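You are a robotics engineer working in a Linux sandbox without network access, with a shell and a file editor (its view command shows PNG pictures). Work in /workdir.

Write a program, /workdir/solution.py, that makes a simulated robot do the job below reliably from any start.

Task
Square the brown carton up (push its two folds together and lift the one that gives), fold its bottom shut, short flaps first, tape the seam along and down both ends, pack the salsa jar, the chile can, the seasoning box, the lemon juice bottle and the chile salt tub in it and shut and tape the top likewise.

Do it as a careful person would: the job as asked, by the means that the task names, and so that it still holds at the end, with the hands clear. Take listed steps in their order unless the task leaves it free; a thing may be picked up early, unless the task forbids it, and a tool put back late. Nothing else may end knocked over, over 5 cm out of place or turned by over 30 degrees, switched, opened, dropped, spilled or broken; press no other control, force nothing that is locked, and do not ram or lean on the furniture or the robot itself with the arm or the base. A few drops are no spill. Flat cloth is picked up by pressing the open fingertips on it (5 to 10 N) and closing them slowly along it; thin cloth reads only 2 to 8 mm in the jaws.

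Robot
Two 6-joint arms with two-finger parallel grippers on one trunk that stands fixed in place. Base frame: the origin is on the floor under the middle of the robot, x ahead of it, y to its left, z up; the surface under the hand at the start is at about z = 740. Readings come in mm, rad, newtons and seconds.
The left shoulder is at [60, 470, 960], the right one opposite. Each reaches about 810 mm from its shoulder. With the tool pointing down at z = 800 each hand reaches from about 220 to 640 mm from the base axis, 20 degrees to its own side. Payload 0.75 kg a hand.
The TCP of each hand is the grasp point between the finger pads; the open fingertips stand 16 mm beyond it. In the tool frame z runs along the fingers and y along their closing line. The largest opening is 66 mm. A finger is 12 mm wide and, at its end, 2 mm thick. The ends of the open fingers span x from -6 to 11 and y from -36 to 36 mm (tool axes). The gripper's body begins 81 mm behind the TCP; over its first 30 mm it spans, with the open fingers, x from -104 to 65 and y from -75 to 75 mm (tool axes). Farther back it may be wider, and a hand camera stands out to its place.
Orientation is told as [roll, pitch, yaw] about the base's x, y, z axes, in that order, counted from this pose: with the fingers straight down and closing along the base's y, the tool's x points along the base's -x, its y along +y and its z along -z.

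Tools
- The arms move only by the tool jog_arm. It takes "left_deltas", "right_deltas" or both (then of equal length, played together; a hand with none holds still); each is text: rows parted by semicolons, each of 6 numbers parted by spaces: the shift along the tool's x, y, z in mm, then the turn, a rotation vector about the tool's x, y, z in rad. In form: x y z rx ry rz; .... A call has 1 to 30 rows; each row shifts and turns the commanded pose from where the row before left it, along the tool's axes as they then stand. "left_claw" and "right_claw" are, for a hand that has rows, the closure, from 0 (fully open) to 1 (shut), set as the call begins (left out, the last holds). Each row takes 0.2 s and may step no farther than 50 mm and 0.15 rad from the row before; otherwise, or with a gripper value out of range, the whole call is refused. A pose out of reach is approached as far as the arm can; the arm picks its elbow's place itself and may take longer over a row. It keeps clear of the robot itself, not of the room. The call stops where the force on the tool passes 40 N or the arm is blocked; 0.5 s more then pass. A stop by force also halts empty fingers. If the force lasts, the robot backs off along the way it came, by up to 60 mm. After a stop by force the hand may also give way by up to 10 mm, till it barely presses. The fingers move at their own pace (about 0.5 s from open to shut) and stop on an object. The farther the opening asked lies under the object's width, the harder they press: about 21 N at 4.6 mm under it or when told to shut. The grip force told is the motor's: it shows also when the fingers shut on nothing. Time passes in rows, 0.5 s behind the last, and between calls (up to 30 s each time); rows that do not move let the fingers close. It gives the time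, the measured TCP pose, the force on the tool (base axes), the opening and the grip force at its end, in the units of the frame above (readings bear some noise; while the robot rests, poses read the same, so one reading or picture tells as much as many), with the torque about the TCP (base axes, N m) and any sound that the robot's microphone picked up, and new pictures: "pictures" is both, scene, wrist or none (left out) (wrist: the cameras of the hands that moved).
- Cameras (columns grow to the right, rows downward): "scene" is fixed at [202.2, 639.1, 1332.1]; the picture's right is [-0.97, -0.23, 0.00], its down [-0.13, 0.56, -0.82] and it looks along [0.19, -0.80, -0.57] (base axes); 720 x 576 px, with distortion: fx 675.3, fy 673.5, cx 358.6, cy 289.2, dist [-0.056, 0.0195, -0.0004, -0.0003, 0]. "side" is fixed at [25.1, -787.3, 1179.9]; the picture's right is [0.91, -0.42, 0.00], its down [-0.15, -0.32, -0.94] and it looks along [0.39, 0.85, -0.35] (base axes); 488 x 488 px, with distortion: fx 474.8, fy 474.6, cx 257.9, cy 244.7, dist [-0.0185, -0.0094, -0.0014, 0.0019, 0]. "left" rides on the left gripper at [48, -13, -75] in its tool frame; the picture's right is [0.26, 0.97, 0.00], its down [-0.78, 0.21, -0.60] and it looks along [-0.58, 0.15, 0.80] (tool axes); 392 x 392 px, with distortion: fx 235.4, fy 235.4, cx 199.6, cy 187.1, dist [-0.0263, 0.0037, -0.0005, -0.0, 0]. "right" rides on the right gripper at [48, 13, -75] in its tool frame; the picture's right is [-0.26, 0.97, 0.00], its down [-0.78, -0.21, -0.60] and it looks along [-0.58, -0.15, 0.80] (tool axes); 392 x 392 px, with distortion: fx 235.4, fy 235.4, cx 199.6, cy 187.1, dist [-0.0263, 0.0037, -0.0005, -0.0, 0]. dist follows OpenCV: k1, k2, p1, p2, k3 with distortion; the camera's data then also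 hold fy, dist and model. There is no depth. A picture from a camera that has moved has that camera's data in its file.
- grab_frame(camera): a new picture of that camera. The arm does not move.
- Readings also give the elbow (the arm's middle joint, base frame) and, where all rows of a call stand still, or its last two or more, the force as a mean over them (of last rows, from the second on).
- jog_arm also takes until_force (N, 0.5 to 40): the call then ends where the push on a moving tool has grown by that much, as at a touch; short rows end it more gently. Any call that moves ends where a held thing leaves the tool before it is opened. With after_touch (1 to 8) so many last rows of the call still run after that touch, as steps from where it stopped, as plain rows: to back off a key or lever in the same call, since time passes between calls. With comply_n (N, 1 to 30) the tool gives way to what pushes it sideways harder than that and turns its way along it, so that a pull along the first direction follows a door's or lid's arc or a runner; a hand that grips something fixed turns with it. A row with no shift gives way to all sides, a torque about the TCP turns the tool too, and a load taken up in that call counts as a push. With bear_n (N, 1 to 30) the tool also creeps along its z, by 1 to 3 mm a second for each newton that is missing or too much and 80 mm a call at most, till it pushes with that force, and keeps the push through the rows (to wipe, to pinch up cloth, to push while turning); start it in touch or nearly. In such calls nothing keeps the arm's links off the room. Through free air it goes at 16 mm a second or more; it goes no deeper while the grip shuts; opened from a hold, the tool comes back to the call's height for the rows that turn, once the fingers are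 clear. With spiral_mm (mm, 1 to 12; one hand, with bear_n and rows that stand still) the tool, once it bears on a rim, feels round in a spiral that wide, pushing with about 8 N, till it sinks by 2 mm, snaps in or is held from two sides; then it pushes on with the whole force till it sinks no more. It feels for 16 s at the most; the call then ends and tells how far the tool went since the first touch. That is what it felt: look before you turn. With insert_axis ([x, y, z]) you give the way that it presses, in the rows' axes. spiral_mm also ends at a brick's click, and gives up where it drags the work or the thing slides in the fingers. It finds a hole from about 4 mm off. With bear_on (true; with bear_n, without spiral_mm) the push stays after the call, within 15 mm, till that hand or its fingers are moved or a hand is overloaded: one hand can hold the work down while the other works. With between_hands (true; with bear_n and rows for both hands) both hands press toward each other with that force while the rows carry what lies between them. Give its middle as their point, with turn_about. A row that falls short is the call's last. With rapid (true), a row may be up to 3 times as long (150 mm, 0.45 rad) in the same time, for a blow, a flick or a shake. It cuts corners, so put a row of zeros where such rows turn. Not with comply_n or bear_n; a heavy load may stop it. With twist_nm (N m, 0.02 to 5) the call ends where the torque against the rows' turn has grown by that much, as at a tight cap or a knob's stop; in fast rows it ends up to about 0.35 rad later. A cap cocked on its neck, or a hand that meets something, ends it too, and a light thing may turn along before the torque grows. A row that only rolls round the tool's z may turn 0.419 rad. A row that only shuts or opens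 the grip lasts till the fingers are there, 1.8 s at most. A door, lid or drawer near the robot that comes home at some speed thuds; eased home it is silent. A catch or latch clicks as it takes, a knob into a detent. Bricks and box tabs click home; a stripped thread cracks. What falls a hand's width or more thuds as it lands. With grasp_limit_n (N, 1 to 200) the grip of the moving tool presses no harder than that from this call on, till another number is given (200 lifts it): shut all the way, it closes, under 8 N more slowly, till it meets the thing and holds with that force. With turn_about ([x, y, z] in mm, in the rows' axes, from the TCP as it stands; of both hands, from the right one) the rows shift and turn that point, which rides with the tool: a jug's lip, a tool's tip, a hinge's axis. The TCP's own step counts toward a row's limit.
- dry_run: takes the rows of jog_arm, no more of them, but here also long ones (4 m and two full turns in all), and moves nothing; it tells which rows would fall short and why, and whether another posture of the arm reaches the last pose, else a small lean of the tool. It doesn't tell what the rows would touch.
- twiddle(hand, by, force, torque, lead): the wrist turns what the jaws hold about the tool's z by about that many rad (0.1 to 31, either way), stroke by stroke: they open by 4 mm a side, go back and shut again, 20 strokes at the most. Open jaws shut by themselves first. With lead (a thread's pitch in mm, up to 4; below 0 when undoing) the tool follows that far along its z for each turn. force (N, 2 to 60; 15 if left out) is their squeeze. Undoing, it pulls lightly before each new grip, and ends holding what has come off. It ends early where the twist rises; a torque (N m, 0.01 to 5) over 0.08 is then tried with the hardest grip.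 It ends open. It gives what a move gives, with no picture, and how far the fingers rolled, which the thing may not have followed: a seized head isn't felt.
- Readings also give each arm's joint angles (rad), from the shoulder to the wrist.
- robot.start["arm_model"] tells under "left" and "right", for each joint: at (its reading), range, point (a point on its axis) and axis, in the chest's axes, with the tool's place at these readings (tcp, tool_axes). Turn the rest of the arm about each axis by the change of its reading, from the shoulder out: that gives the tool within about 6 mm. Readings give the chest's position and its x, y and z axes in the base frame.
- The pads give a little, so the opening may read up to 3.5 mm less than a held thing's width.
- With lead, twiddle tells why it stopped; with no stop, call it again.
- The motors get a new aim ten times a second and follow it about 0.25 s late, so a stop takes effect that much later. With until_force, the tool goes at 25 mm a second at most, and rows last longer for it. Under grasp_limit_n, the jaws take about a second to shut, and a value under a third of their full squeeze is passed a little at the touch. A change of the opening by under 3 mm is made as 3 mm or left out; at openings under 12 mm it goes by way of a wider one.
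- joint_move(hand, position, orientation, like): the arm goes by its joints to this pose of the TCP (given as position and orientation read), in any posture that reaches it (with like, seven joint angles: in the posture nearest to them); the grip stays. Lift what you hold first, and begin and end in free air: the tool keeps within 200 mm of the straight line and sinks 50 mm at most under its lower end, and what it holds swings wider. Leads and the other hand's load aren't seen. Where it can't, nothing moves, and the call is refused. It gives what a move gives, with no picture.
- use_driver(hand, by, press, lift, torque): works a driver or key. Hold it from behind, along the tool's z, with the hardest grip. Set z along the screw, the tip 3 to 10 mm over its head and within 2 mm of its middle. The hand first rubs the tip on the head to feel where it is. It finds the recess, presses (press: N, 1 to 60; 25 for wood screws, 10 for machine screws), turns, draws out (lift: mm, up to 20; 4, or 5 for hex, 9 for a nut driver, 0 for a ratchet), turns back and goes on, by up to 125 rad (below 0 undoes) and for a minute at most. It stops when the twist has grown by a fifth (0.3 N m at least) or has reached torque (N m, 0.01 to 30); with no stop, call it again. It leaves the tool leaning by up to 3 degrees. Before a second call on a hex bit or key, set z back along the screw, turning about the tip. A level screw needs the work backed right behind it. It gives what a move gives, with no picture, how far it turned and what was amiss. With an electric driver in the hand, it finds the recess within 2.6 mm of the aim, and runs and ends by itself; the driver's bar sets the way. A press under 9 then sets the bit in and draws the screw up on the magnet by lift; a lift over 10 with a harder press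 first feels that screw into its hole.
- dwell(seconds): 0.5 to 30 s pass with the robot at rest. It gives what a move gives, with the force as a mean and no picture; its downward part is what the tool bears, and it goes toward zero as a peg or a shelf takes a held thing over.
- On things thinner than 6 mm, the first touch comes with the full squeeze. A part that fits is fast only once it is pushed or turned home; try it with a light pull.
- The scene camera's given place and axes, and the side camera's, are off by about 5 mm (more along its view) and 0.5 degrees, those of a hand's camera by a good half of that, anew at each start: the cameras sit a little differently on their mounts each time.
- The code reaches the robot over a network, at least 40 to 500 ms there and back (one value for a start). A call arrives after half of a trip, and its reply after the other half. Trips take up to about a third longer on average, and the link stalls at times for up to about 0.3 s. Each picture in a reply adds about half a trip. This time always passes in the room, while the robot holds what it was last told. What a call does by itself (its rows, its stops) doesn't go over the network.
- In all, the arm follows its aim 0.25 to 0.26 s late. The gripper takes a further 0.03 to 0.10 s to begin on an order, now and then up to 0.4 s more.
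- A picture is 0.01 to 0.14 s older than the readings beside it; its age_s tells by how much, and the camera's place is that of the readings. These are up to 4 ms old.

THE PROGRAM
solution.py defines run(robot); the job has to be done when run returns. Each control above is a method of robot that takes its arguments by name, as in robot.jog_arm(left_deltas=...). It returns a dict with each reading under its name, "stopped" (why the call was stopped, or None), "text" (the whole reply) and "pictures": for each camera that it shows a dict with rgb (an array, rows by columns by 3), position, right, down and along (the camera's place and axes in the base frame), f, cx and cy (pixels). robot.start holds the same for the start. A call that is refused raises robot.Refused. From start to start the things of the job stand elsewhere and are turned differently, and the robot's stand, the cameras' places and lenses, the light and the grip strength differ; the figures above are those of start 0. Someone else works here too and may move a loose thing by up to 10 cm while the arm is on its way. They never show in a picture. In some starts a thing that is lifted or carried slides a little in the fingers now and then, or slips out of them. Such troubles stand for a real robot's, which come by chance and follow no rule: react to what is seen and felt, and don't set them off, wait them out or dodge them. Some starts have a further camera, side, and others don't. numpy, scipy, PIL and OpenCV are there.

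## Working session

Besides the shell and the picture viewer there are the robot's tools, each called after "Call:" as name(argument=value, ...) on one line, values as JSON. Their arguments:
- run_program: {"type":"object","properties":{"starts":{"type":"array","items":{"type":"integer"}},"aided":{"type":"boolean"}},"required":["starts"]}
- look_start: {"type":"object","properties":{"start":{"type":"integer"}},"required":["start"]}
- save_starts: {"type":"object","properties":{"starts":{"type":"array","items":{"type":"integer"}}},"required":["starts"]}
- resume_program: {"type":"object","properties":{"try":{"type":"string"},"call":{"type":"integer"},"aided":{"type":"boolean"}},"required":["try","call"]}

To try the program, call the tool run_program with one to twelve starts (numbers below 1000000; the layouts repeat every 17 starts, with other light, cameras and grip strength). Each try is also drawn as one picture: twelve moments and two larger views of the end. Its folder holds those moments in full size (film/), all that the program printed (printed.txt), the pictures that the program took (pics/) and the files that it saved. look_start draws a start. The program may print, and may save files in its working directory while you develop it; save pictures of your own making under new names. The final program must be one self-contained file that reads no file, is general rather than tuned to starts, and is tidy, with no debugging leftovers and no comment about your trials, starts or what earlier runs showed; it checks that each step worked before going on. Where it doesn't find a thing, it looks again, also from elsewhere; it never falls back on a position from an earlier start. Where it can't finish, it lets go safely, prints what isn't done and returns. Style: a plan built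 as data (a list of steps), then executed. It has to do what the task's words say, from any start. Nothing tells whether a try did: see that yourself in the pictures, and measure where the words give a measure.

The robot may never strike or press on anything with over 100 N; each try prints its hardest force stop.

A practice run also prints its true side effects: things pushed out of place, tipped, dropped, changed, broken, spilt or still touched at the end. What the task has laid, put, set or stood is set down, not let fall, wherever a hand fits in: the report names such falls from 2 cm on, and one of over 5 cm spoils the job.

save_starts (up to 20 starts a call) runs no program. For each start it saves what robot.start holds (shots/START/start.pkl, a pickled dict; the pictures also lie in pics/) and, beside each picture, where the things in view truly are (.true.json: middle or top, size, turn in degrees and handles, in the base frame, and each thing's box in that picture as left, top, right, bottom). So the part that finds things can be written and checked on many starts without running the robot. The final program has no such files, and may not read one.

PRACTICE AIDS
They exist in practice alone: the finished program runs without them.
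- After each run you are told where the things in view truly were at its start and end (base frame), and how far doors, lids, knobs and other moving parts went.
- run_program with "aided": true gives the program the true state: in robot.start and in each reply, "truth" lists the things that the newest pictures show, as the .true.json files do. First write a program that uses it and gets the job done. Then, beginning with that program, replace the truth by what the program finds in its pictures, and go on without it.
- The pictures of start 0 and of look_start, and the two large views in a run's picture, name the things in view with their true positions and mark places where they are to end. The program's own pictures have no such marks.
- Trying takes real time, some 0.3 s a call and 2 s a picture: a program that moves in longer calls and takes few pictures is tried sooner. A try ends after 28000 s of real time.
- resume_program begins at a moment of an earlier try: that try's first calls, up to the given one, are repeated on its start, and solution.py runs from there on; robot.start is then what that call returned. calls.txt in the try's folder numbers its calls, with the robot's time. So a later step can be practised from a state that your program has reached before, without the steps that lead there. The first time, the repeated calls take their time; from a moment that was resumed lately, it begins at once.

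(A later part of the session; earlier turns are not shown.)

```bash
cd /workdir && cat solution.py && wc -l src/*.py && cat src/m_turn.py && cat src/z_plan.py
```

```text
import sys; sys.path.insert(0,'/workdir/dev')
from harness import *
def run(robot):
    job,k=begin(robot); rig=job.rig
    trace(job)
    steps(job,k)
  147 src/a_math.py
   75 src/b_kin.py
   95 src/c_view.py
  141 src/d_carton.py
  177 src/e_fit.py
  289 src/f_rig.py
  110 src/g_things.py
  162 src/h_job.py
  126 src/i_carry.py
  152 src/j_square.py
  163 src/k_fold.py
  201 src/l_tape.py
   62 src/m_turn.py
   17 src/z_plan.py
 1917 total
def spin(job):
    """Push two opposite corners round, until the wall that faces the robot faces to the right."""
    rig, carton = job.rig, job.carton
    middles, frames, halves = carton.plates()
    wall = int(np.argmin(frames[:4, 0, 2]))
    out, shift = unit(level(frames[wall][:, 2])), level(BENCH - carton.middle)
    depth, width, swing = norm(middles[wall] - carton.middle), halves[wall][0], wrap(-90 - bearing(out))

    def pushers(share, off, height=22.0):
        arm = about(2, rad(swing * share)) @ ((depth + off) * out + (width - 16) * cross(UP, out))
        return {hand: tip_at(carton.middle + shift * share + SIDE[hand] * arm + height * UP,
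                             leaning(heading(90 * SIDE[hand]), 32, -AHEAD)) for hand in HANDS}

    rig.travel(pushers(0, 30, 85), claw=dict.fromkeys(HANDS, 0))
    rig.go(pushers(0, 30), step=16)
    rig.go(*[pushers(share, 6 + 10 * (1 - share)) for share in np.linspace(0, 1, 7)], step=10)
    lag = wrap(bearing(job.arms['right'].target[0] - job.arms['left'].target[0]) - bearing(job.arms['right'].pose[0] - job.arms['left'].pose[0]))
    if lag > 1.5:
        rig.go(pushers(1 + min(lag, 8) / swing, 6), step=5)
    rig.go(pushers(1, 24), pushers(1, 30, 95), step=16)
    job.believe(carton.changed({'yaw': swing, 'x': shift[0], 'y': shift[1]}))
    job.observe()


def turn_round(job):
    """Turn the standing carton until its other end is at the right."""
    wanted = -np.sign(job.carton.frame[1, 0])
    for attempt in range(6):
        spin(job)
        if wanted * job.carton.frame[1, 0] > np.cos(rad(12)):
            return
    raise Trouble('the carton could not be turned round')


def clasping(point, along, roll, off):
    """A grip on the carton's short walls: the right fingertips are a pivot, the left ones have rolled it so far."""
    far = cross(UP, along)
    return {'left': tip_at(point - (109 + off) * along, axes(along, x=-mix(far, -UP, roll))),
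            'right': tip_at(point + (110 + off) * along, leaning(-along, 66, -far))}


def turn_over(job):
    """Clasp the empty carton between both hands, roll it half a turn and set it down on its bottom."""
    rig, right = job.rig, heading(-90)
    goal = BENCH + (TABLE_Z + 57.0) * UP
    for attempt in range(3):
        carton, (middle, along, _) = job.carton, standing(job.carton)
        first, last = middle - 34 * UP, goal + 34 * UP
        squeeze = {hand: -5.0 * SIDE[hand] * along for hand in HANDS}
        rig.travel(clasping(first + 45 * UP, along, 0, 32), claw={'left': 40, 'right': 0})
        rig.go(clasping(first, along, 0, 12), step=14)
        rig.settle(*HANDS, within=2.5)
        rig.go(clasping(first, along, 0, -7), step=5, push=squeeze)
        way = [clasping(level(first + (last - first) * k / 6) + 890 * UP, unit(along + (right - along) * k / 6), 30 * k, -7) for k in range(7)]
        rig.go(*way, clasping(last + 14 * UP, right, 180, -7), step=12, swing=0.1, push=squeeze)
        rig.go(clasping(last - 4 * UP, right, 180, -7), step=5, push=squeeze)
        rig.go(clasping(last, right, 180, 16), clasping(last + 70 * UP, right, 180, 40), step=14)
        job.believe(Carton(goal, turn(np.pi * right) @ about(2, rad(-90 - bearing(along))) @ carton.frame, carton.angles))
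        job.observe(dict.fromkeys(FLAPS[4:], (-12, 12)))
        if job.carton.frame[2, 1] > 0.9:
            return
    raise Trouble('the carton could not be turned over')
PLAN = [
    ('find the carton', survey),
    ('find the tape gun and the groceries', find_things),
    ('make room on the table', clear_table),
    ('slide the flat carton into place', straighten),
    ('lift the right fold', start_fold),
    ('push the folds together', push_folds),
    ('square the carton up', square_up),
    ('stand the carton bottom up', stand_up),
    ('fold the short bottom flaps', fold_short_flaps),
    ('start the long bottom flaps', start_long_flaps),
    ('fold the long bottom flaps', fold_long_flaps),
    ('tape half of the bottom', tape_half),
    ('turn the carton round', turn_round),
    ('tape the other half of the bottom', tape_half),
    ('turn the carton over', turn_over),
]
```

```bash
cd /workdir && cat src/f_rig.py && cat dev/harness.py
```

```text
class Arm:
    """One arm: where it truly is, and what it must be told to get somewhere in spite of sag and friction."""
    STIFFNESS = np.array([100.0, 240.0, 300.0, 70.0, 125.0, 30.0])

    def __init__(self, hand, linkage, calibration, start):
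        self.hand, self.linkage, self.calibration = hand, linkage, calibration
        self.lag = np.array([[0, 2.3], [-15, 10], [-7, 8], [0, 4], [0, 4], [0, 3.5]]) / 1000
        self.doubt = np.tile(np.diag([6e-3, 2e-3]) ** 2, (6, 1, 1))
        self.way, self.push = np.zeros(6), np.zeros(3)
        self.carry([])
        self.note(start)
        self.aim, self.told = self.read, self.read + self.lag[:, 0]

    def note(self, reply):
        self.read = np.array(reply[f'{self.hand}_joint angles'])[Linkage.JOINTS]
        self.gap, self.grip = reply[f'{self.hand}_finger_gap'], reply[f'{self.hand}_gripper_force']
        self.force = np.array(reply.get(f'{self.hand}_mean force', reply[f'{self.hand}_wrist_force']))

    def carry(self, blocks, point=(0.0, 0.0, 0.0)):
        """Note what the hand holds, as blocks in the tool's axes, and the point that it presses with."""
        self.cargo, self.load, self.point = blocks, [block.skin(15) for block in blocks], np.array(point)

    @property
    def joints(self):
        return self.read + self.calibration.zero(self.hand)

    @property
    def goal(self):
        """The true joint angles that the arm was last sent to."""
        return self.aim + self.calibration.zero(self.hand)

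    @property
    def pose(self):
        return self.linkage.pose(self.joints)

    @property
    def target(self):
        return self.linkage.pose(self.goal)

    def tip(self, side=0.0):
        place, frame = self.pose
        return place + frame @ [0.0, side, 16.0]

    def row(self, q, push, limit):
        """The row that sends the arm to true joint angles, where it presses with a force."""
        aim = q - self.calibration.zero(self.hand)
        self.way = np.clip(self.way + (aim - self.aim) / 0.0015, -1, 1)
        told = aim + self.lag[:, 0] + self.lag[:, 1] * self.way
        if push.any():
            told = told + self.linkage.jacobian(q, self.point).T @ push / 1000 / self.STIFFNESS
        before = self.linkage.pose(self.told)
        for share in (1.0, 0.9, 0.8, 0.6, 0.4, 0.2):
            reached = self.told + share * (told - self.told)
            after = self.linkage.pose(reached)
            row = np.r_[(after[0] - before[0]) @ before[1], turn_of(before[1].T @ after[1])]
            if norm(row[:3]) < 49.5 * limit and norm(row[3:]) < 0.149 * limit:
                break
        self.aim, self.told, self.push = aim, reached, push
        return ' '.join(f'{value:.5f}' for value in row)

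    def learn(self):
        """Improve sag and friction from where the arm came to rest in free air."""
        for j in range(6):
            use = np.array([1.0, self.way[j]])
            self.doubt[j] += np.diag([3e-3, 2e-4]) ** 2
            gain = self.doubt[j] @ use / (use @ self.doubt[j] @ use + 1e-3 ** 2)
            self.lag[j] += gain * (self.told[j] - self.read[j] - use @ self.lag[j])
            self.doubt[j] -= np.outer(gain, use @ self.doubt[j])
        self.lag[:, 1] = np.clip(self.lag[:, 1], 0.001, 0.016)

    def halt(self):
        """After a stop the robot takes the arm's place for its aim."""
        self.aim, self.told, self.push = self.read, self.read, np.zeros(3)
        self.doubt[:, 0, 0] += 6e-3 ** 2

    def blocks(self, q=None, laden=True):
        """The arm, the hand and what it holds as blocks."""
        elbow, wrist, place, frame = self.linkage.links(self.joints if q is None else q)
        parts = PALM[self.hand] + [Block((0, side * (self.gap / 2 + 12), -27), (18, 12, 43)) for side in (-1, 1)]
        limbs = [Block((a + b) / 2, (38, 38, norm(b - a) / 2 + 20), axes(b - a, x=UP + 0.01 * AHEAD), 25)
                 for a, b in ((self.linkage.shoulder, elbow), (elbow, wrist))]
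        return limbs + [part.moved(place, frame) for part in parts + self.cargo * laden]

    def points(self, q, gap):
        """Points all over the hand and on what it carries."""
        place, frame = self.linkage.pose(q)
        return place + np.vstack([hand_points(self.hand, gap)] + self.load) @ frame.T


class Rig:
    """Both arms and the cameras. Poses are true ones, in the base frame; a station maps hands to poses."""

    def __init__(self, robot):
        self.robot = robot
        linkages = {hand: Linkage(hand, robot.start) for hand in HANDS}
        self.calibration = Calibration(linkages)
        self.arms = {hand: Arm(hand, linkages[hand], self.calibration, robot.start) for hand in HANDS}
        self.fixed_cameras = [camera for camera in ('scene', 'side') if camera in robot.start['pictures']]
        self.things = {'ledge': [LEDGE], 'table': [Block((400, 0, TABLE_Z - 50), (900, 900, 50))]}
        self.casts = {camera: np.zeros(2) for camera in Calibration.SLOTS}
        self.heard = ''

    def note(self, reply):
        for arm in self.arms.values():
            arm.note(reply)
        self.heard += ' '.join(text for text in reply['text'].split('\n') if 'heard' in text)
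        return reply

    def picture(self, camera):
        """A new picture, with what the arms cover marked."""
        reply = self.robot.grab_frame(camera=camera)
        own = self.arms.get(camera)
        picture = Picture(camera, reply['pictures'][camera], own.read if own else None, self.casts[camera])
        pose = self.calibration.camera(picture)
        for arm in self.arms.values():
            if arm is own:
                place, frame = arm.pose
                for side in (-1, 1):
                    picture.hide(place + finger_points(arm.gap, side) @ frame.T, pose, 8)
            else:
                for block in arm.blocks(laden=False):
                    picture.hide(block.corners(), pose, 4)
        return picture

    def play(self, paths, claw=None, push=None, **options):
        """Run the arms through lists of true joint angles. Tells why they were stopped, if they were."""
        count = max(len(path) for path in paths.values())
        before = {hand: self.arms[hand].push for hand in paths}
        for first in range(0, count, 30):
            call = dict(options)
            for hand, path in paths.items():
                last = np.array((push or {}).get(hand, np.zeros(3)), float)
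                call[f'{hand}_deltas'] = '; '.join(
                    self.arms[hand].row(path[min(k, len(path) - 1)], last + (before[hand] - last) * max(1 - (k + 1) / min(count, 4), 0),
                                        3 if options.get('rapid') else 1) for k in range(first, min(first + 30, count)))
                if hand in (claw or {}):
                    call[f'{hand}_claw'] = float(np.clip(1 - claw[hand] / 66, 0, 1))
            stopped = self.note(self.robot.jog_arm(**call))['stopped']
            if stopped:
                for hand in paths:
                    self.arms[hand].halt()
                require('until_force' in options, f'the arm was stopped: {stopped}')
                return stopped
        return None

    def anchor(self, hand):
        """Rows only ever shift the robot's aim; this move by the joints sets it, so that it is known."""
        arm = self.arms[hand]
        told = arm.aim + arm.lag[:, 0] + arm.lag[:, 1] * arm.way
        place, frame = arm.linkage.pose(told)
        angles = Rotation.from_matrix(frame @ TOOL_AT_REST).as_euler('xyz')
        self.note(self.robot.joint_move(hand=hand, position=place.tolist(), orientation=angles.tolist(),
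                                        like=np.insert(told, 2, 0.0).tolist()))
        arm.told = told

    def joint_path(self, hand, poses, q=None):
        """The joint angles along poses, or None if the arm cannot follow them."""
        linkage, path = self.arms[hand].linkage, [self.arms[hand].goal if q is None else q]
        for pose in poses:
            q = linkage.nearest(pose, path[-1])
            if q is None or linkage.room(q - self.calibration.zero(hand)) < 0.02 or np.abs(q - path[-1]).max() > 0.6:
                return None
            path.append(q)
        return path[1:]

    def go(self, *stations, step=30.0, swing=0.1, **options):
        """Move in straight lines through stations. `claw` maps hands to openings, `push` to forces."""
        poses = {hand: [self.arms[hand].target] for hand in stations[0]}
        for station in stations:
            count = max(len(line(poses[hand][-1], station[hand], step, swing)) for hand in poses)
            for hand, way in poses.items():
                way += line(way[-1], station[hand], count=count)
        paths = {hand: self.joint_path(hand, way[1:]) for hand, way in poses.items()}
        require(all(paths.values()), 'a pose is out of reach')
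        return self.play(paths, **options)

    def shift(self, shifts, **options):
        return self.go({hand: raised(self.arms[hand].target, by) for hand, by in shifts.items()}, **options)

    def claw(self, openings, rows=1, **options):
        paths = {hand: [self.arms[hand].goal] * rows for hand in openings}
        return self.play(paths, claw=openings, push={hand: self.arms[hand].push for hand in openings}, **options)

    def settle(self, *hands, within=1.8, tries=2):
        """In free air, correct what sag and friction have left."""
        for attempt in range(tries + 1):
            astray = []
            for hand in hands:
                arm = self.arms[hand]
                arm.learn()
                if norm(arm.pose[0] - arm.target[0]) > within and attempt < tries:
                    missing = arm.aim - arm.read
                    arm.way = np.where(np.abs(missing) > 0.0012, np.sign(missing), arm.way)
                    astray.append(hand)
            hands = astray
            if not hands:
                return
            self.play({hand: [self.arms[hand].goal] for hand in hands})

    def clearance(self, hand, path, gap, blocks):
        """The least distance between a hand and some blocks along a path."""
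        points = np.vstack([self.arms[hand].points(q, gap) for q in path])
        low, high = points.min(0), points.max(0)
        least = 100.0
        for block in blocks:
            extent = np.abs(block.frame) @ block.half + least
            if (block.middle - extent < high).all() and (block.middle + extent > low).all():
                near = points[(np.abs(points - block.middle) < extent).all(1)]
                least = min(least, block.distance(near).min()) if len(near) else least
        return least

    def obstacles(self, *but):
        return [block for name, blocks in self.things.items() if name not in but for block in blocks]

    def posture(self, hand, pose, room=0.08):
        """True joint angles for a pose with some room to the limits, or None."""
        linkage = self.arms[hand].linkage
        q = linkage.posture(pose)
        return q if q is not None and linkage.room(q - self.calibration.zero(hand)) > room else None

    def workable(self, hand, poses, gap=66.0, but=None, room=0.08):
        """How well a hand can run through poses: its least clearance (mm, up to 100), or None if it cannot."""
        q = self.posture(hand, poses[0], room)
        way = [step for a, b in zip(poses, poses[1:]) for step in line(a, b, 25, 0.12)]
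        path = None if q is None else self.joint_path(hand, poses[:1] + way, q)
        if path is None or min(self.arms[hand].linkage.room(q - self.calibration.zero(hand)) for q in path) < room:
            return None
        return 100.0 if but is None else self.clearance(hand, path, gap, self.obstacles(*but))

    def effort(self, hand, pose, start=None):
        """About how many seconds a hand takes to get to a pose."""
        q = self.arms[hand].linkage.posture(pose)
        return float(np.abs((q - (self.arms[hand].goal if start is None else start)) * [2, 2, 2, 1, 1, 1]).max())

    def sweep(self, hand, postures, pace):
        """Joint angles that run evenly from posture to posture."""
        linkage, path = self.arms[hand].linkage, []
        for a, b in zip(postures, postures[1:]):
            poses = [linkage.pose(a + (b - a) * k / 6) for k in range(7)]
            need = max(max(norm(q[0] - p[0]) / 34, norm(turn_of(p[1].T @ q[1])) / 0.115) for p, q in zip(poses, poses[1:]))
            count = int(np.ceil(max(6 * need, np.abs(b - a).max() / 0.13, 0.1) / pace))
            path += [a + (b - a) * k / count for k in range(1, count + 1)]
        return path

    def route(self, hand, pose, gap, pace, blocks):
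        """A free way to a pose: the direct one if that is clear, else one that first rises."""
        arm = self.arms[hand]
        first, last = arm.goal, self.posture(hand, pose, 0.03)
        require(last is not None, 'a pose is out of reach')
        margin = min([20.0] + [0.7 * self.clearance(hand, [q], gap, blocks) - 1 for q in (first, last)])
        home = self.posture(hand, rest_pose(hand))
        ups = [[[]] + [[q] for q in (self.posture(hand, raised(end, by)) for by in (50, 110, 180)) if q is not None]
               for end in (arm.target, pose)]
        plans = [[first] + a + middle + b + [last] for a in ups[0] for b in ups[1] for middle in ([], [home])]
        for plan in sorted(plans, key=lambda qs: sum(np.abs((b - a) * [3, 3, 3, 1, 1, 1]).max() + 0.1 for a, b in zip(qs, qs[1:]))):
            if self.clearance(hand, self.sweep(hand, plan, 1.0), gap, blocks) >= margin:
                return self.sweep(hand, plan, pace)
        raise Trouble(f'no free way for the {hand} hand')

    def travel(self, station, claw=None, pace=1.9, within=None):
        """Move through free air to a station, round whatever is known to be in the way."""
        gaps = {hand: max(self.arms[hand].gap, (claw or {}).get(hand, 0)) for hand in station}
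        others = {hand: [] if OTHER[hand] in station else self.arms[OTHER[hand]].blocks() for hand in station}
        paths = {hand: self.route(hand, pose, gaps[hand], pace, self.obstacles() + others[hand]) for hand, pose in station.items()}
        if len(paths) == 2:
            pairs = [[paths[hand][min(k, len(paths[hand]) - 1)] for hand in HANDS] for k in range(max(map(len, paths.values())))]
            apart = [self.clearance('left', [a], gaps['left'], self.arms['right'].blocks(b)) for a, b in pairs]
            if min(apart) < min(30, apart[0] - 2, apart[-1] - 2):
                self.travel({'right': rest_pose('right')}, None, pace)
                for hand in HANDS:
                    self.travel({hand: station[hand]}, claw, pace, within)
                return
        rest = int(pace > 1)
        self.play({hand: path + path[-1:] * rest for hand, path in paths.items()}, claw, **({'rapid': True} if rest else {}))
        self.settle(*station, within=within or 0, tries=2 if within else 0)


def rest_pose(hand):
    """Where a hand waits, clear of the work."""
    return np.array([270.0, -SIDE[hand] * 330.0, 1060.0]), axes(-UP, x=-AHEAD)


def view_pose(hand, place, at, side):
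    """The tool's pose at a place whose camera, on the given side of the hand, sees a point clear of the fingers."""
    seat, sight = np.array([48.0, 13.0 * SIDE[hand], -75.0]), axes([-0.31, -0.08 * SIDE[hand], 0.95], x=AHEAD)
    place, frame = np.array(place, float), np.zeros((3, 3))
    for _ in range(3):
        frame = axes(at - place - frame @ seat, x=side) @ sight.T
    return place, frame
"""dev runner: runs PLAN steps, saves the job after each step for resumes, logs truth"""
import sys,types,pickle,glob,time,resource,traceback,os
import numpy as np
resource.setrlimit(resource.RLIMIT_CPU,(900,900))
B=types.ModuleType('built'); sys.modules['built']=B
for _f in sorted(glob.glob('/workdir/src/*.py')): exec(compile(open(_f).read(),_f,'exec'),B.__dict__)
globals().update({k:v for k,v in B.__dict__.items() if not k.startswith('__')})
np.set_printoptions(precision=1,suppress=True,linewidth=220)
f0=lambda a:','.join('%.0f'%x for x in np.ravel(a))
class Proxy:
    def __init__(s,robot): s.robot=robot; s.start=s.last=robot.start; s.Refused=robot.Refused; s.T={}; s.fresh={}; s.log=[]
    def __getattr__(s,n):
        if n.startswith('__'): raise AttributeError(n)
        def call(**k):
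            r=getattr(s.robot,n)(**k); s.last=r if 'time_s' in r else s.last
            if n=='grab_frame': s.fresh={t['name']:t for t in r.get('truth') or []}; s.T.update(s.fresh)
            if r.get('stopped'): print('  STOP',r['time_s'],r['stopped'][:150])
            for l in r.get('text','').split('\n'):
                if ('heard' in l and l.replace('rip','').replace('snap','').strip(' ,')!='heard:') or 'short' in l: print('  ',r['time_s'],l[:150])
            s.log.append((n,k,{a:b for a,b in r.items() if a not in('pictures','text')})); return r
        return call
def key(r): return np.r_[r['time_s']/1.5,np.r_[r['left_joint angles'],r['right_joint angles']]/.01]
def save(job,k):
    P=job.rig.robot; job.rig.robot=None
    if type(P.robot).__name__!='Fake':
        pickle.dump((job,k,P.T),open('job_%07.1f.pkl'%P.last['time_s'],'wb')); np.save('job_%07.1f.npy'%P.last['time_s'],key(P.last)); pickle.dump(P.log,open('log.pkl','wb'))
    job.rig.robot=P
B.Picture.__getstate__=lambda s:{k:v for k,v in s.__dict__.items() if k!='tones'}
def _set(s,d):
    s.__dict__.update(d); l=np.log(cv2.GaussianBlur(s.rgb.astype(np.float32),(0,0),0.8)+10); s.tones=np.dstack([l.mean(-1),l[...,0]-l[...,1],l[...,1]-l[...,2]])
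B.Picture.__setstate__=_set
def load(run,t=None):
    fs=sorted(glob.glob(f'/workdir/runs/{run}*/job_*.pkl')); f=fs[-1] if t is None else min(fs,key=lambda f:abs(float(f[-11:-4])-t))
    return pickle.load(open(f,'rb'))
B.Arm.cargo=[]; B.Arm.point=np.zeros(3)
def begin(robot):
    P=Proxy(robot)
    if 'job' in vars(robot): job,k,P.T=robot.job
    elif robot.start['time_s']==0: return B.Job(P),0
    else:
        d,f=min((np.abs(np.load(f)-key(robot.start)).max(),f) for f in sorted(glob.glob('/workdir/runs/*/job_*.npy'))[::-1]); print('state',f[14:],'%.1f'%d); assert d<2
        job,k,P.T=pickle.load(open(f[:-3]+'pkl','rb'))
    job.rig.robot=P; job.rig.note(robot.start); return job,k
def truth(job,tag='',cam=None):
    P=job.rig.robot
    if cam: P.grab_frame(camera=cam)
    T=P.fresh; c=T.get('brown carton'); o=f"{tag} t={P.last['time_s']:.0f} "
    if c: o+=f"C {f0(c['centre'])} y{c['yaw']:.0f} t{c['tilt']} "
    w=[180-t['now'] if 'back' in n else t['now'] for n,t in T.items() if n.endswith('wall')]
    if w: o+='a=%.0f'%w[0]
    o+=''.join(f" {''.join(x[0] for x in n.split()[2:4]).upper()}={t['now']:.0f}" for n,t in sorted(T.items()) if 'flap' in n and abs(t['now'])>2.5)
    for h in getattr(job,'watch',()):
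        a=job.arms[h]; o+=f" |{h[0]} tip {f0(a.tip())} d{f0(a.target[0]-a.pose[0])} F{f0(a.force)} g{a.gap:.0f}"
    print(o)
def belief(job):
    c=job.carton
    if c is not None: print('   belief C',f0(c.plates()[0][0]),'y%.0f'%bearing(c.frame[:,0]),'up',c.frame[2].round(2),'a=%.0f'%c.angles['walls'],' '.join(f"{''.join(x[0] for x in n.split()).upper()}={a:.0f}" for n,a in sorted(c.angles.items()) if n!='walls' and abs(a)>2.5))
def steps(job,k,last=99):
    P=job.rig.robot
    for i in range(k,min(last+1,len(B.PLAN))):
        name,fn,*a=B.PLAN[i]; c0=time.process_time(); t0=P.last['time_s']
        try: fn(job,*a)
        except Exception: print('FAILED',i,name); print(''.join(l[:150].strip()+' / ' for l in traceback.format_exc().splitlines()[3:] if '^^' not in l and '~~' not in l and 'a_math' not in l).replace('File "/workdir/src/','')); save(job,i); truth(job,'','scene'); belief(job); return False
        P.grab_frame(camera='scene'); save(job,i+1); truth(job,f"== {i} {name} ({P.last['time_s']-t0:.0f}s, cpu {time.process_time()-c0:.0f}) t={P.last['time_s']}"); belief(job)
    return True
def trace(job,hands='lr',cam='scene'):
    "truth after every Rig.go"
    go=B.Rig.go; job.watch=[h for h in HANDS if h[0] in hands]
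    def g(s,*a,**k):
        r=go(s,*a,**k); truth(job,'  L%d'%[f.lineno for f in traceback.extract_stack() if 'f_rig' not in f.filename][-2],cam); return r
    B.Rig.go=g
def gun_truth(job):
    P=job.rig.robot; g=P.fresh.get('red tape gun')
    if not g or not g.get('handles'): return None
    c=np.array(g['centre']); d=np.array(g['handles'][0])-c; p,R=job.arms['right'].pose
    z=-R[:,0]; e=unit(-d); z=unit(z-e*(z@e)); f=np.cross(z,e); a=np.arctan2(16.9,93.8)
    x=e*np.cos(a)-f*np.sin(a); Rg=np.column_stack([x,np.cross(z,x),z]); return c+Rg@[141.5,-50.5,0],Rg
def gun_st(job,tag,cam='scene'):
    P=job.rig.robot; r=P.grab_frame(camera=cam); G=gun_truth(job); a=job.arms['right']; p,R=a.pose; T=P.T
    from PIL import Image; Image.fromarray(r['pictures'][cam]['rgb']).save(tag+'.png')
    Mt=(np.array(T['brown carton']['centre'])+T['brown carton back wall']['centre'])/2; ut=heading(T['brown carton']['yaw']); ut*=-np.sign(ut[1])
    M,u,v=B.standing(job.carton); o,F=job.gun.hold; d=p+R@(o+F@B.GUN_ROLLER)-M
    s=f"{tag} t={P.last['time_s']:.0f} bel {f0([d@u,d@v,d[2]-55])}"
    if G: d=G[0]-Mt; s+=f" true {f0([d@ut,d@cross(UP,ut),d[2]-55])} n{np.degrees(np.arctan2(-G[1][2,1],-G[1][2,0])):.0f}"
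    s+=f" M {f0(Mt)} y{T['brown carton']['yaw']:.0f} "+' '.join(f"{t['now']:.0f}" for n,t in sorted(T.items()) if 'flap' in n and abs(t['now'])>5 and ('front' in n or 'back' in n))
    job.gerr=(G[0]-Mt)-(p+R@(o+F@B.GUN_ROLLER)-M) if G else np.zeros(3)
    print(s,'d',f0(a.target[0]-p),'F',f0(a.force),'g%.1f'%a.gap,[(n,t.get('centre'),t.get('size')) for n,t in P.fresh.items() if 'tape' in n and 'gun' not in n] or '')
```

Call:
resume_program(try="092_start7", call=321, aided=true)

```text
start 7: the program ran to its end; ended at 615 s after 16 calls; force stops 0; side effects: kit salsa is still touched; kit chiles is still touched; kit mix is still touched; kit juice is still touched; picture: runs/096_start7/film.png
truly, at the start (base frame, mm): brown carton middle [315.0, 75.0, 742.0], turned -90.0 degrees; salsa jar middle [417.0, 287.0, 778.0], turned 28.0 degrees; brown carton inside top [268.0, 75.0, 813.0], turned -90.0 degrees; chile can middle [499.0, 32.0, 770.0], turned 83.0 degrees; seasoning box middle [526.0, 219.0, 779.0], turned 67.0 degrees; lemon juice bottle middle [474.0, -83.0, 782.0], turned -48.0 degrees; chile salt tub middle [490.0, -160.0, 781.0], turned -90.0 degrees; brown carton back wall middle [315.0, -65.0, 751.0], turned to 178.0 degrees (shut 90.0, open 0.0); brown carton back top flap middle [404.0, -65.0, 751.0], turned to 0.0 degrees (shut 90.0, open 0.0); brown carton back bottom flap middle [226.0, -65.0, 751.0], turned to 0.0 degrees (shut 90.0, open 0.0); red tape gun middle [356.0, -283.0, 769.0], turned 5.0 degrees; brown carton front top flap middle [404.0, 75.0, 742.0], turned to 0.0 degrees (shut 90.0, open 0.0); brown carton left wall middle [315.0, 110.0, 748.0], turned to 2.0 degrees (shut 90.0, open 0.0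); brown carton left top flap middle [400.0, 110.0, 748.0], turned to 0.0 degrees (shut 90.0, open 0.0); brown carton front bottom flap middle [226.0, 75.0, 742.0], turned to 0.0 degrees (shut 90.0, open 0.0); brown carton left bottom flap middle [230.0, 110.0, 748.0], turned to 0.0 degrees (shut 90.0, open 0.0)
truly, at the end (base frame, mm): brown carton middle [243.0, 1.0, 795.0], turned 87.0 degrees; salsa jar middle [111.0, 298.0, 871.0], turned -92.0 degrees; brown carton inside top [314.0, -2.0, 748.0], turned 87.0 degrees; chile can middle [26.0, -190.0, 863.0], turned 22.0 degrees; seasoning box middle [111.0, 191.0, 872.0], turned 97.0 degrees; lemon juice bottle middle [114.0, -189.0, 875.0], turned 102.0 degrees; chile salt tub middle [490.0, -160.0, 781.0], turned -90.0 degrees; brown carton right top flap middle [319.0, 107.0, 880.0], turned to 1.4 degrees (shut 90.0, open 0.0); brown carton left top flap middle [310.0, -106.0, 880.0], turned to 0.4 degrees (shut 90.0, open 0.0); brown carton back top flap middle [386.0, 1.0, 884.0], turned to -0.2 degrees (shut 90.0, open 0.0); brown carton front top flap middle [243.0, 1.0, 884.0], turned to 1.4 degrees (shut 90.0, open 0.0); brown carton right wall middle [319.0, 108.0, 795.0], turned to 87.3 degrees (shut 90.0, open 0.0); brown carton left wall middle [310.0, -106.0, 795.0], turned to 87.3 degrees (shut 90.0, open 0.0); red tape gun middle [364.0, -280.0, 769.0], turned 5.0 degrees; brown carton back wall middle [386.0, 1.0, 795.0], turned to 92.7 degrees (shut 90.0, open 0.0); brown carton left bottom flap middle [310.0, -70.0, 746.0], turned to 91.3 degrees (shut 90.0, open 0.0)
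truly, parts that move: brown carton back wall turns from 90 (shut) to 0 (open) degrees: 178 at the start, 92.7 to 178 on the way, 92.7 at the end; brown carton back top flap turns from 90 (shut) to 0 (open) degrees: 0 at the start, -0.2 to 0 on the way, -0.2 at the end; brown carton back bottom flap turns from 90 (shut) to 0 (open) degrees: 0 at the start, 0 to 90.4 on the way, 90.3 at the end; brown carton front top flap turns from 90 (shut) to 0 (open) degrees: 0 at the start, 0 to 1.4 on the way, 1.4 at the end; brown carton left wall turns from 90 (shut) to 0 (open) degrees: 2 at the start, 2 to 87.3 on the way, 87.3 at the end; brown carton left top flap turns from 90 (shut) to 0 (open) degrees: 0 at the start, 0 to 0.4 on the way, 0.4 at the end; brown carton front bottom flap turns from 90 (shut) to 0 (open) degrees: 0 at the start, 0 to 90.4 on the way, 90.4 at the end; brown carton left bottom flap turns from 90 (shut) to 0 (open) degrees: 0 at the start, 0 to 92.8 on the way, 91.3 at the end
state 092_start7/job_00582.9.npy 0.7
  L51 t=589 C 388,2,864 y90 t90 a=87 FB=90 LB=93 RB=93 |l tip 309,120,828 d-0,1,1 F-3,3,7 g40 |r tip 305,-121,830 d1,-1,-0 F-5,-5,4 g0
  L53 t=591 C 398,4,864 y93 t90 a=87 BB=90 LB=93 RB=93 |l tip 311,108,828 d-3,-6,2 F-5,14,10 g39 |r tip 310,-109,825 d-4,6,4 F-7,-14,6 g0
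  L55 t=603 C 242,2,805 y88 t89 a=87 BB=90 LB=92 RB=91 |l tip 316,107,841 d-4,-5,4 F-4,10,6 g40 |r tip 320,-110,844 d-7,7,1 F-4,-8,6 g0
  L56 t=605 C 243,1,795 y87 t90 a=87 BB=90 LB=91 RB=91 |l tip 318,106,830 d-5,-4,-2 F-7,13,15 g38 |r tip 319,-112,824 d-7,8,3 F-6,-13,6 g0
  L57 t=608 C 243,1,795 y87 t90 a=87 LB=91 RB=91 |l tip 310,149,898 d2,-0,3 F6,-2,-10 g40 |r tip 313,-151,895 d-1,1,6 F7,4,-8 g0
== 14 turn the carton over (30s, cpu 1) t=612.6 t=613 C 243,1,795 y87 t90 a=87 LB=91 |l tip 306,158,1017 d3,-3,6 F4,-0,-4 g66 |r tip 312,-164,1015 d-4,7,7 F2,0,-6 g66
   belief C 234,-1,797 y87 up [ 0.  1. -0.] a=89 BB=90 FB=90 FT=3 LB=91 RB=92
```

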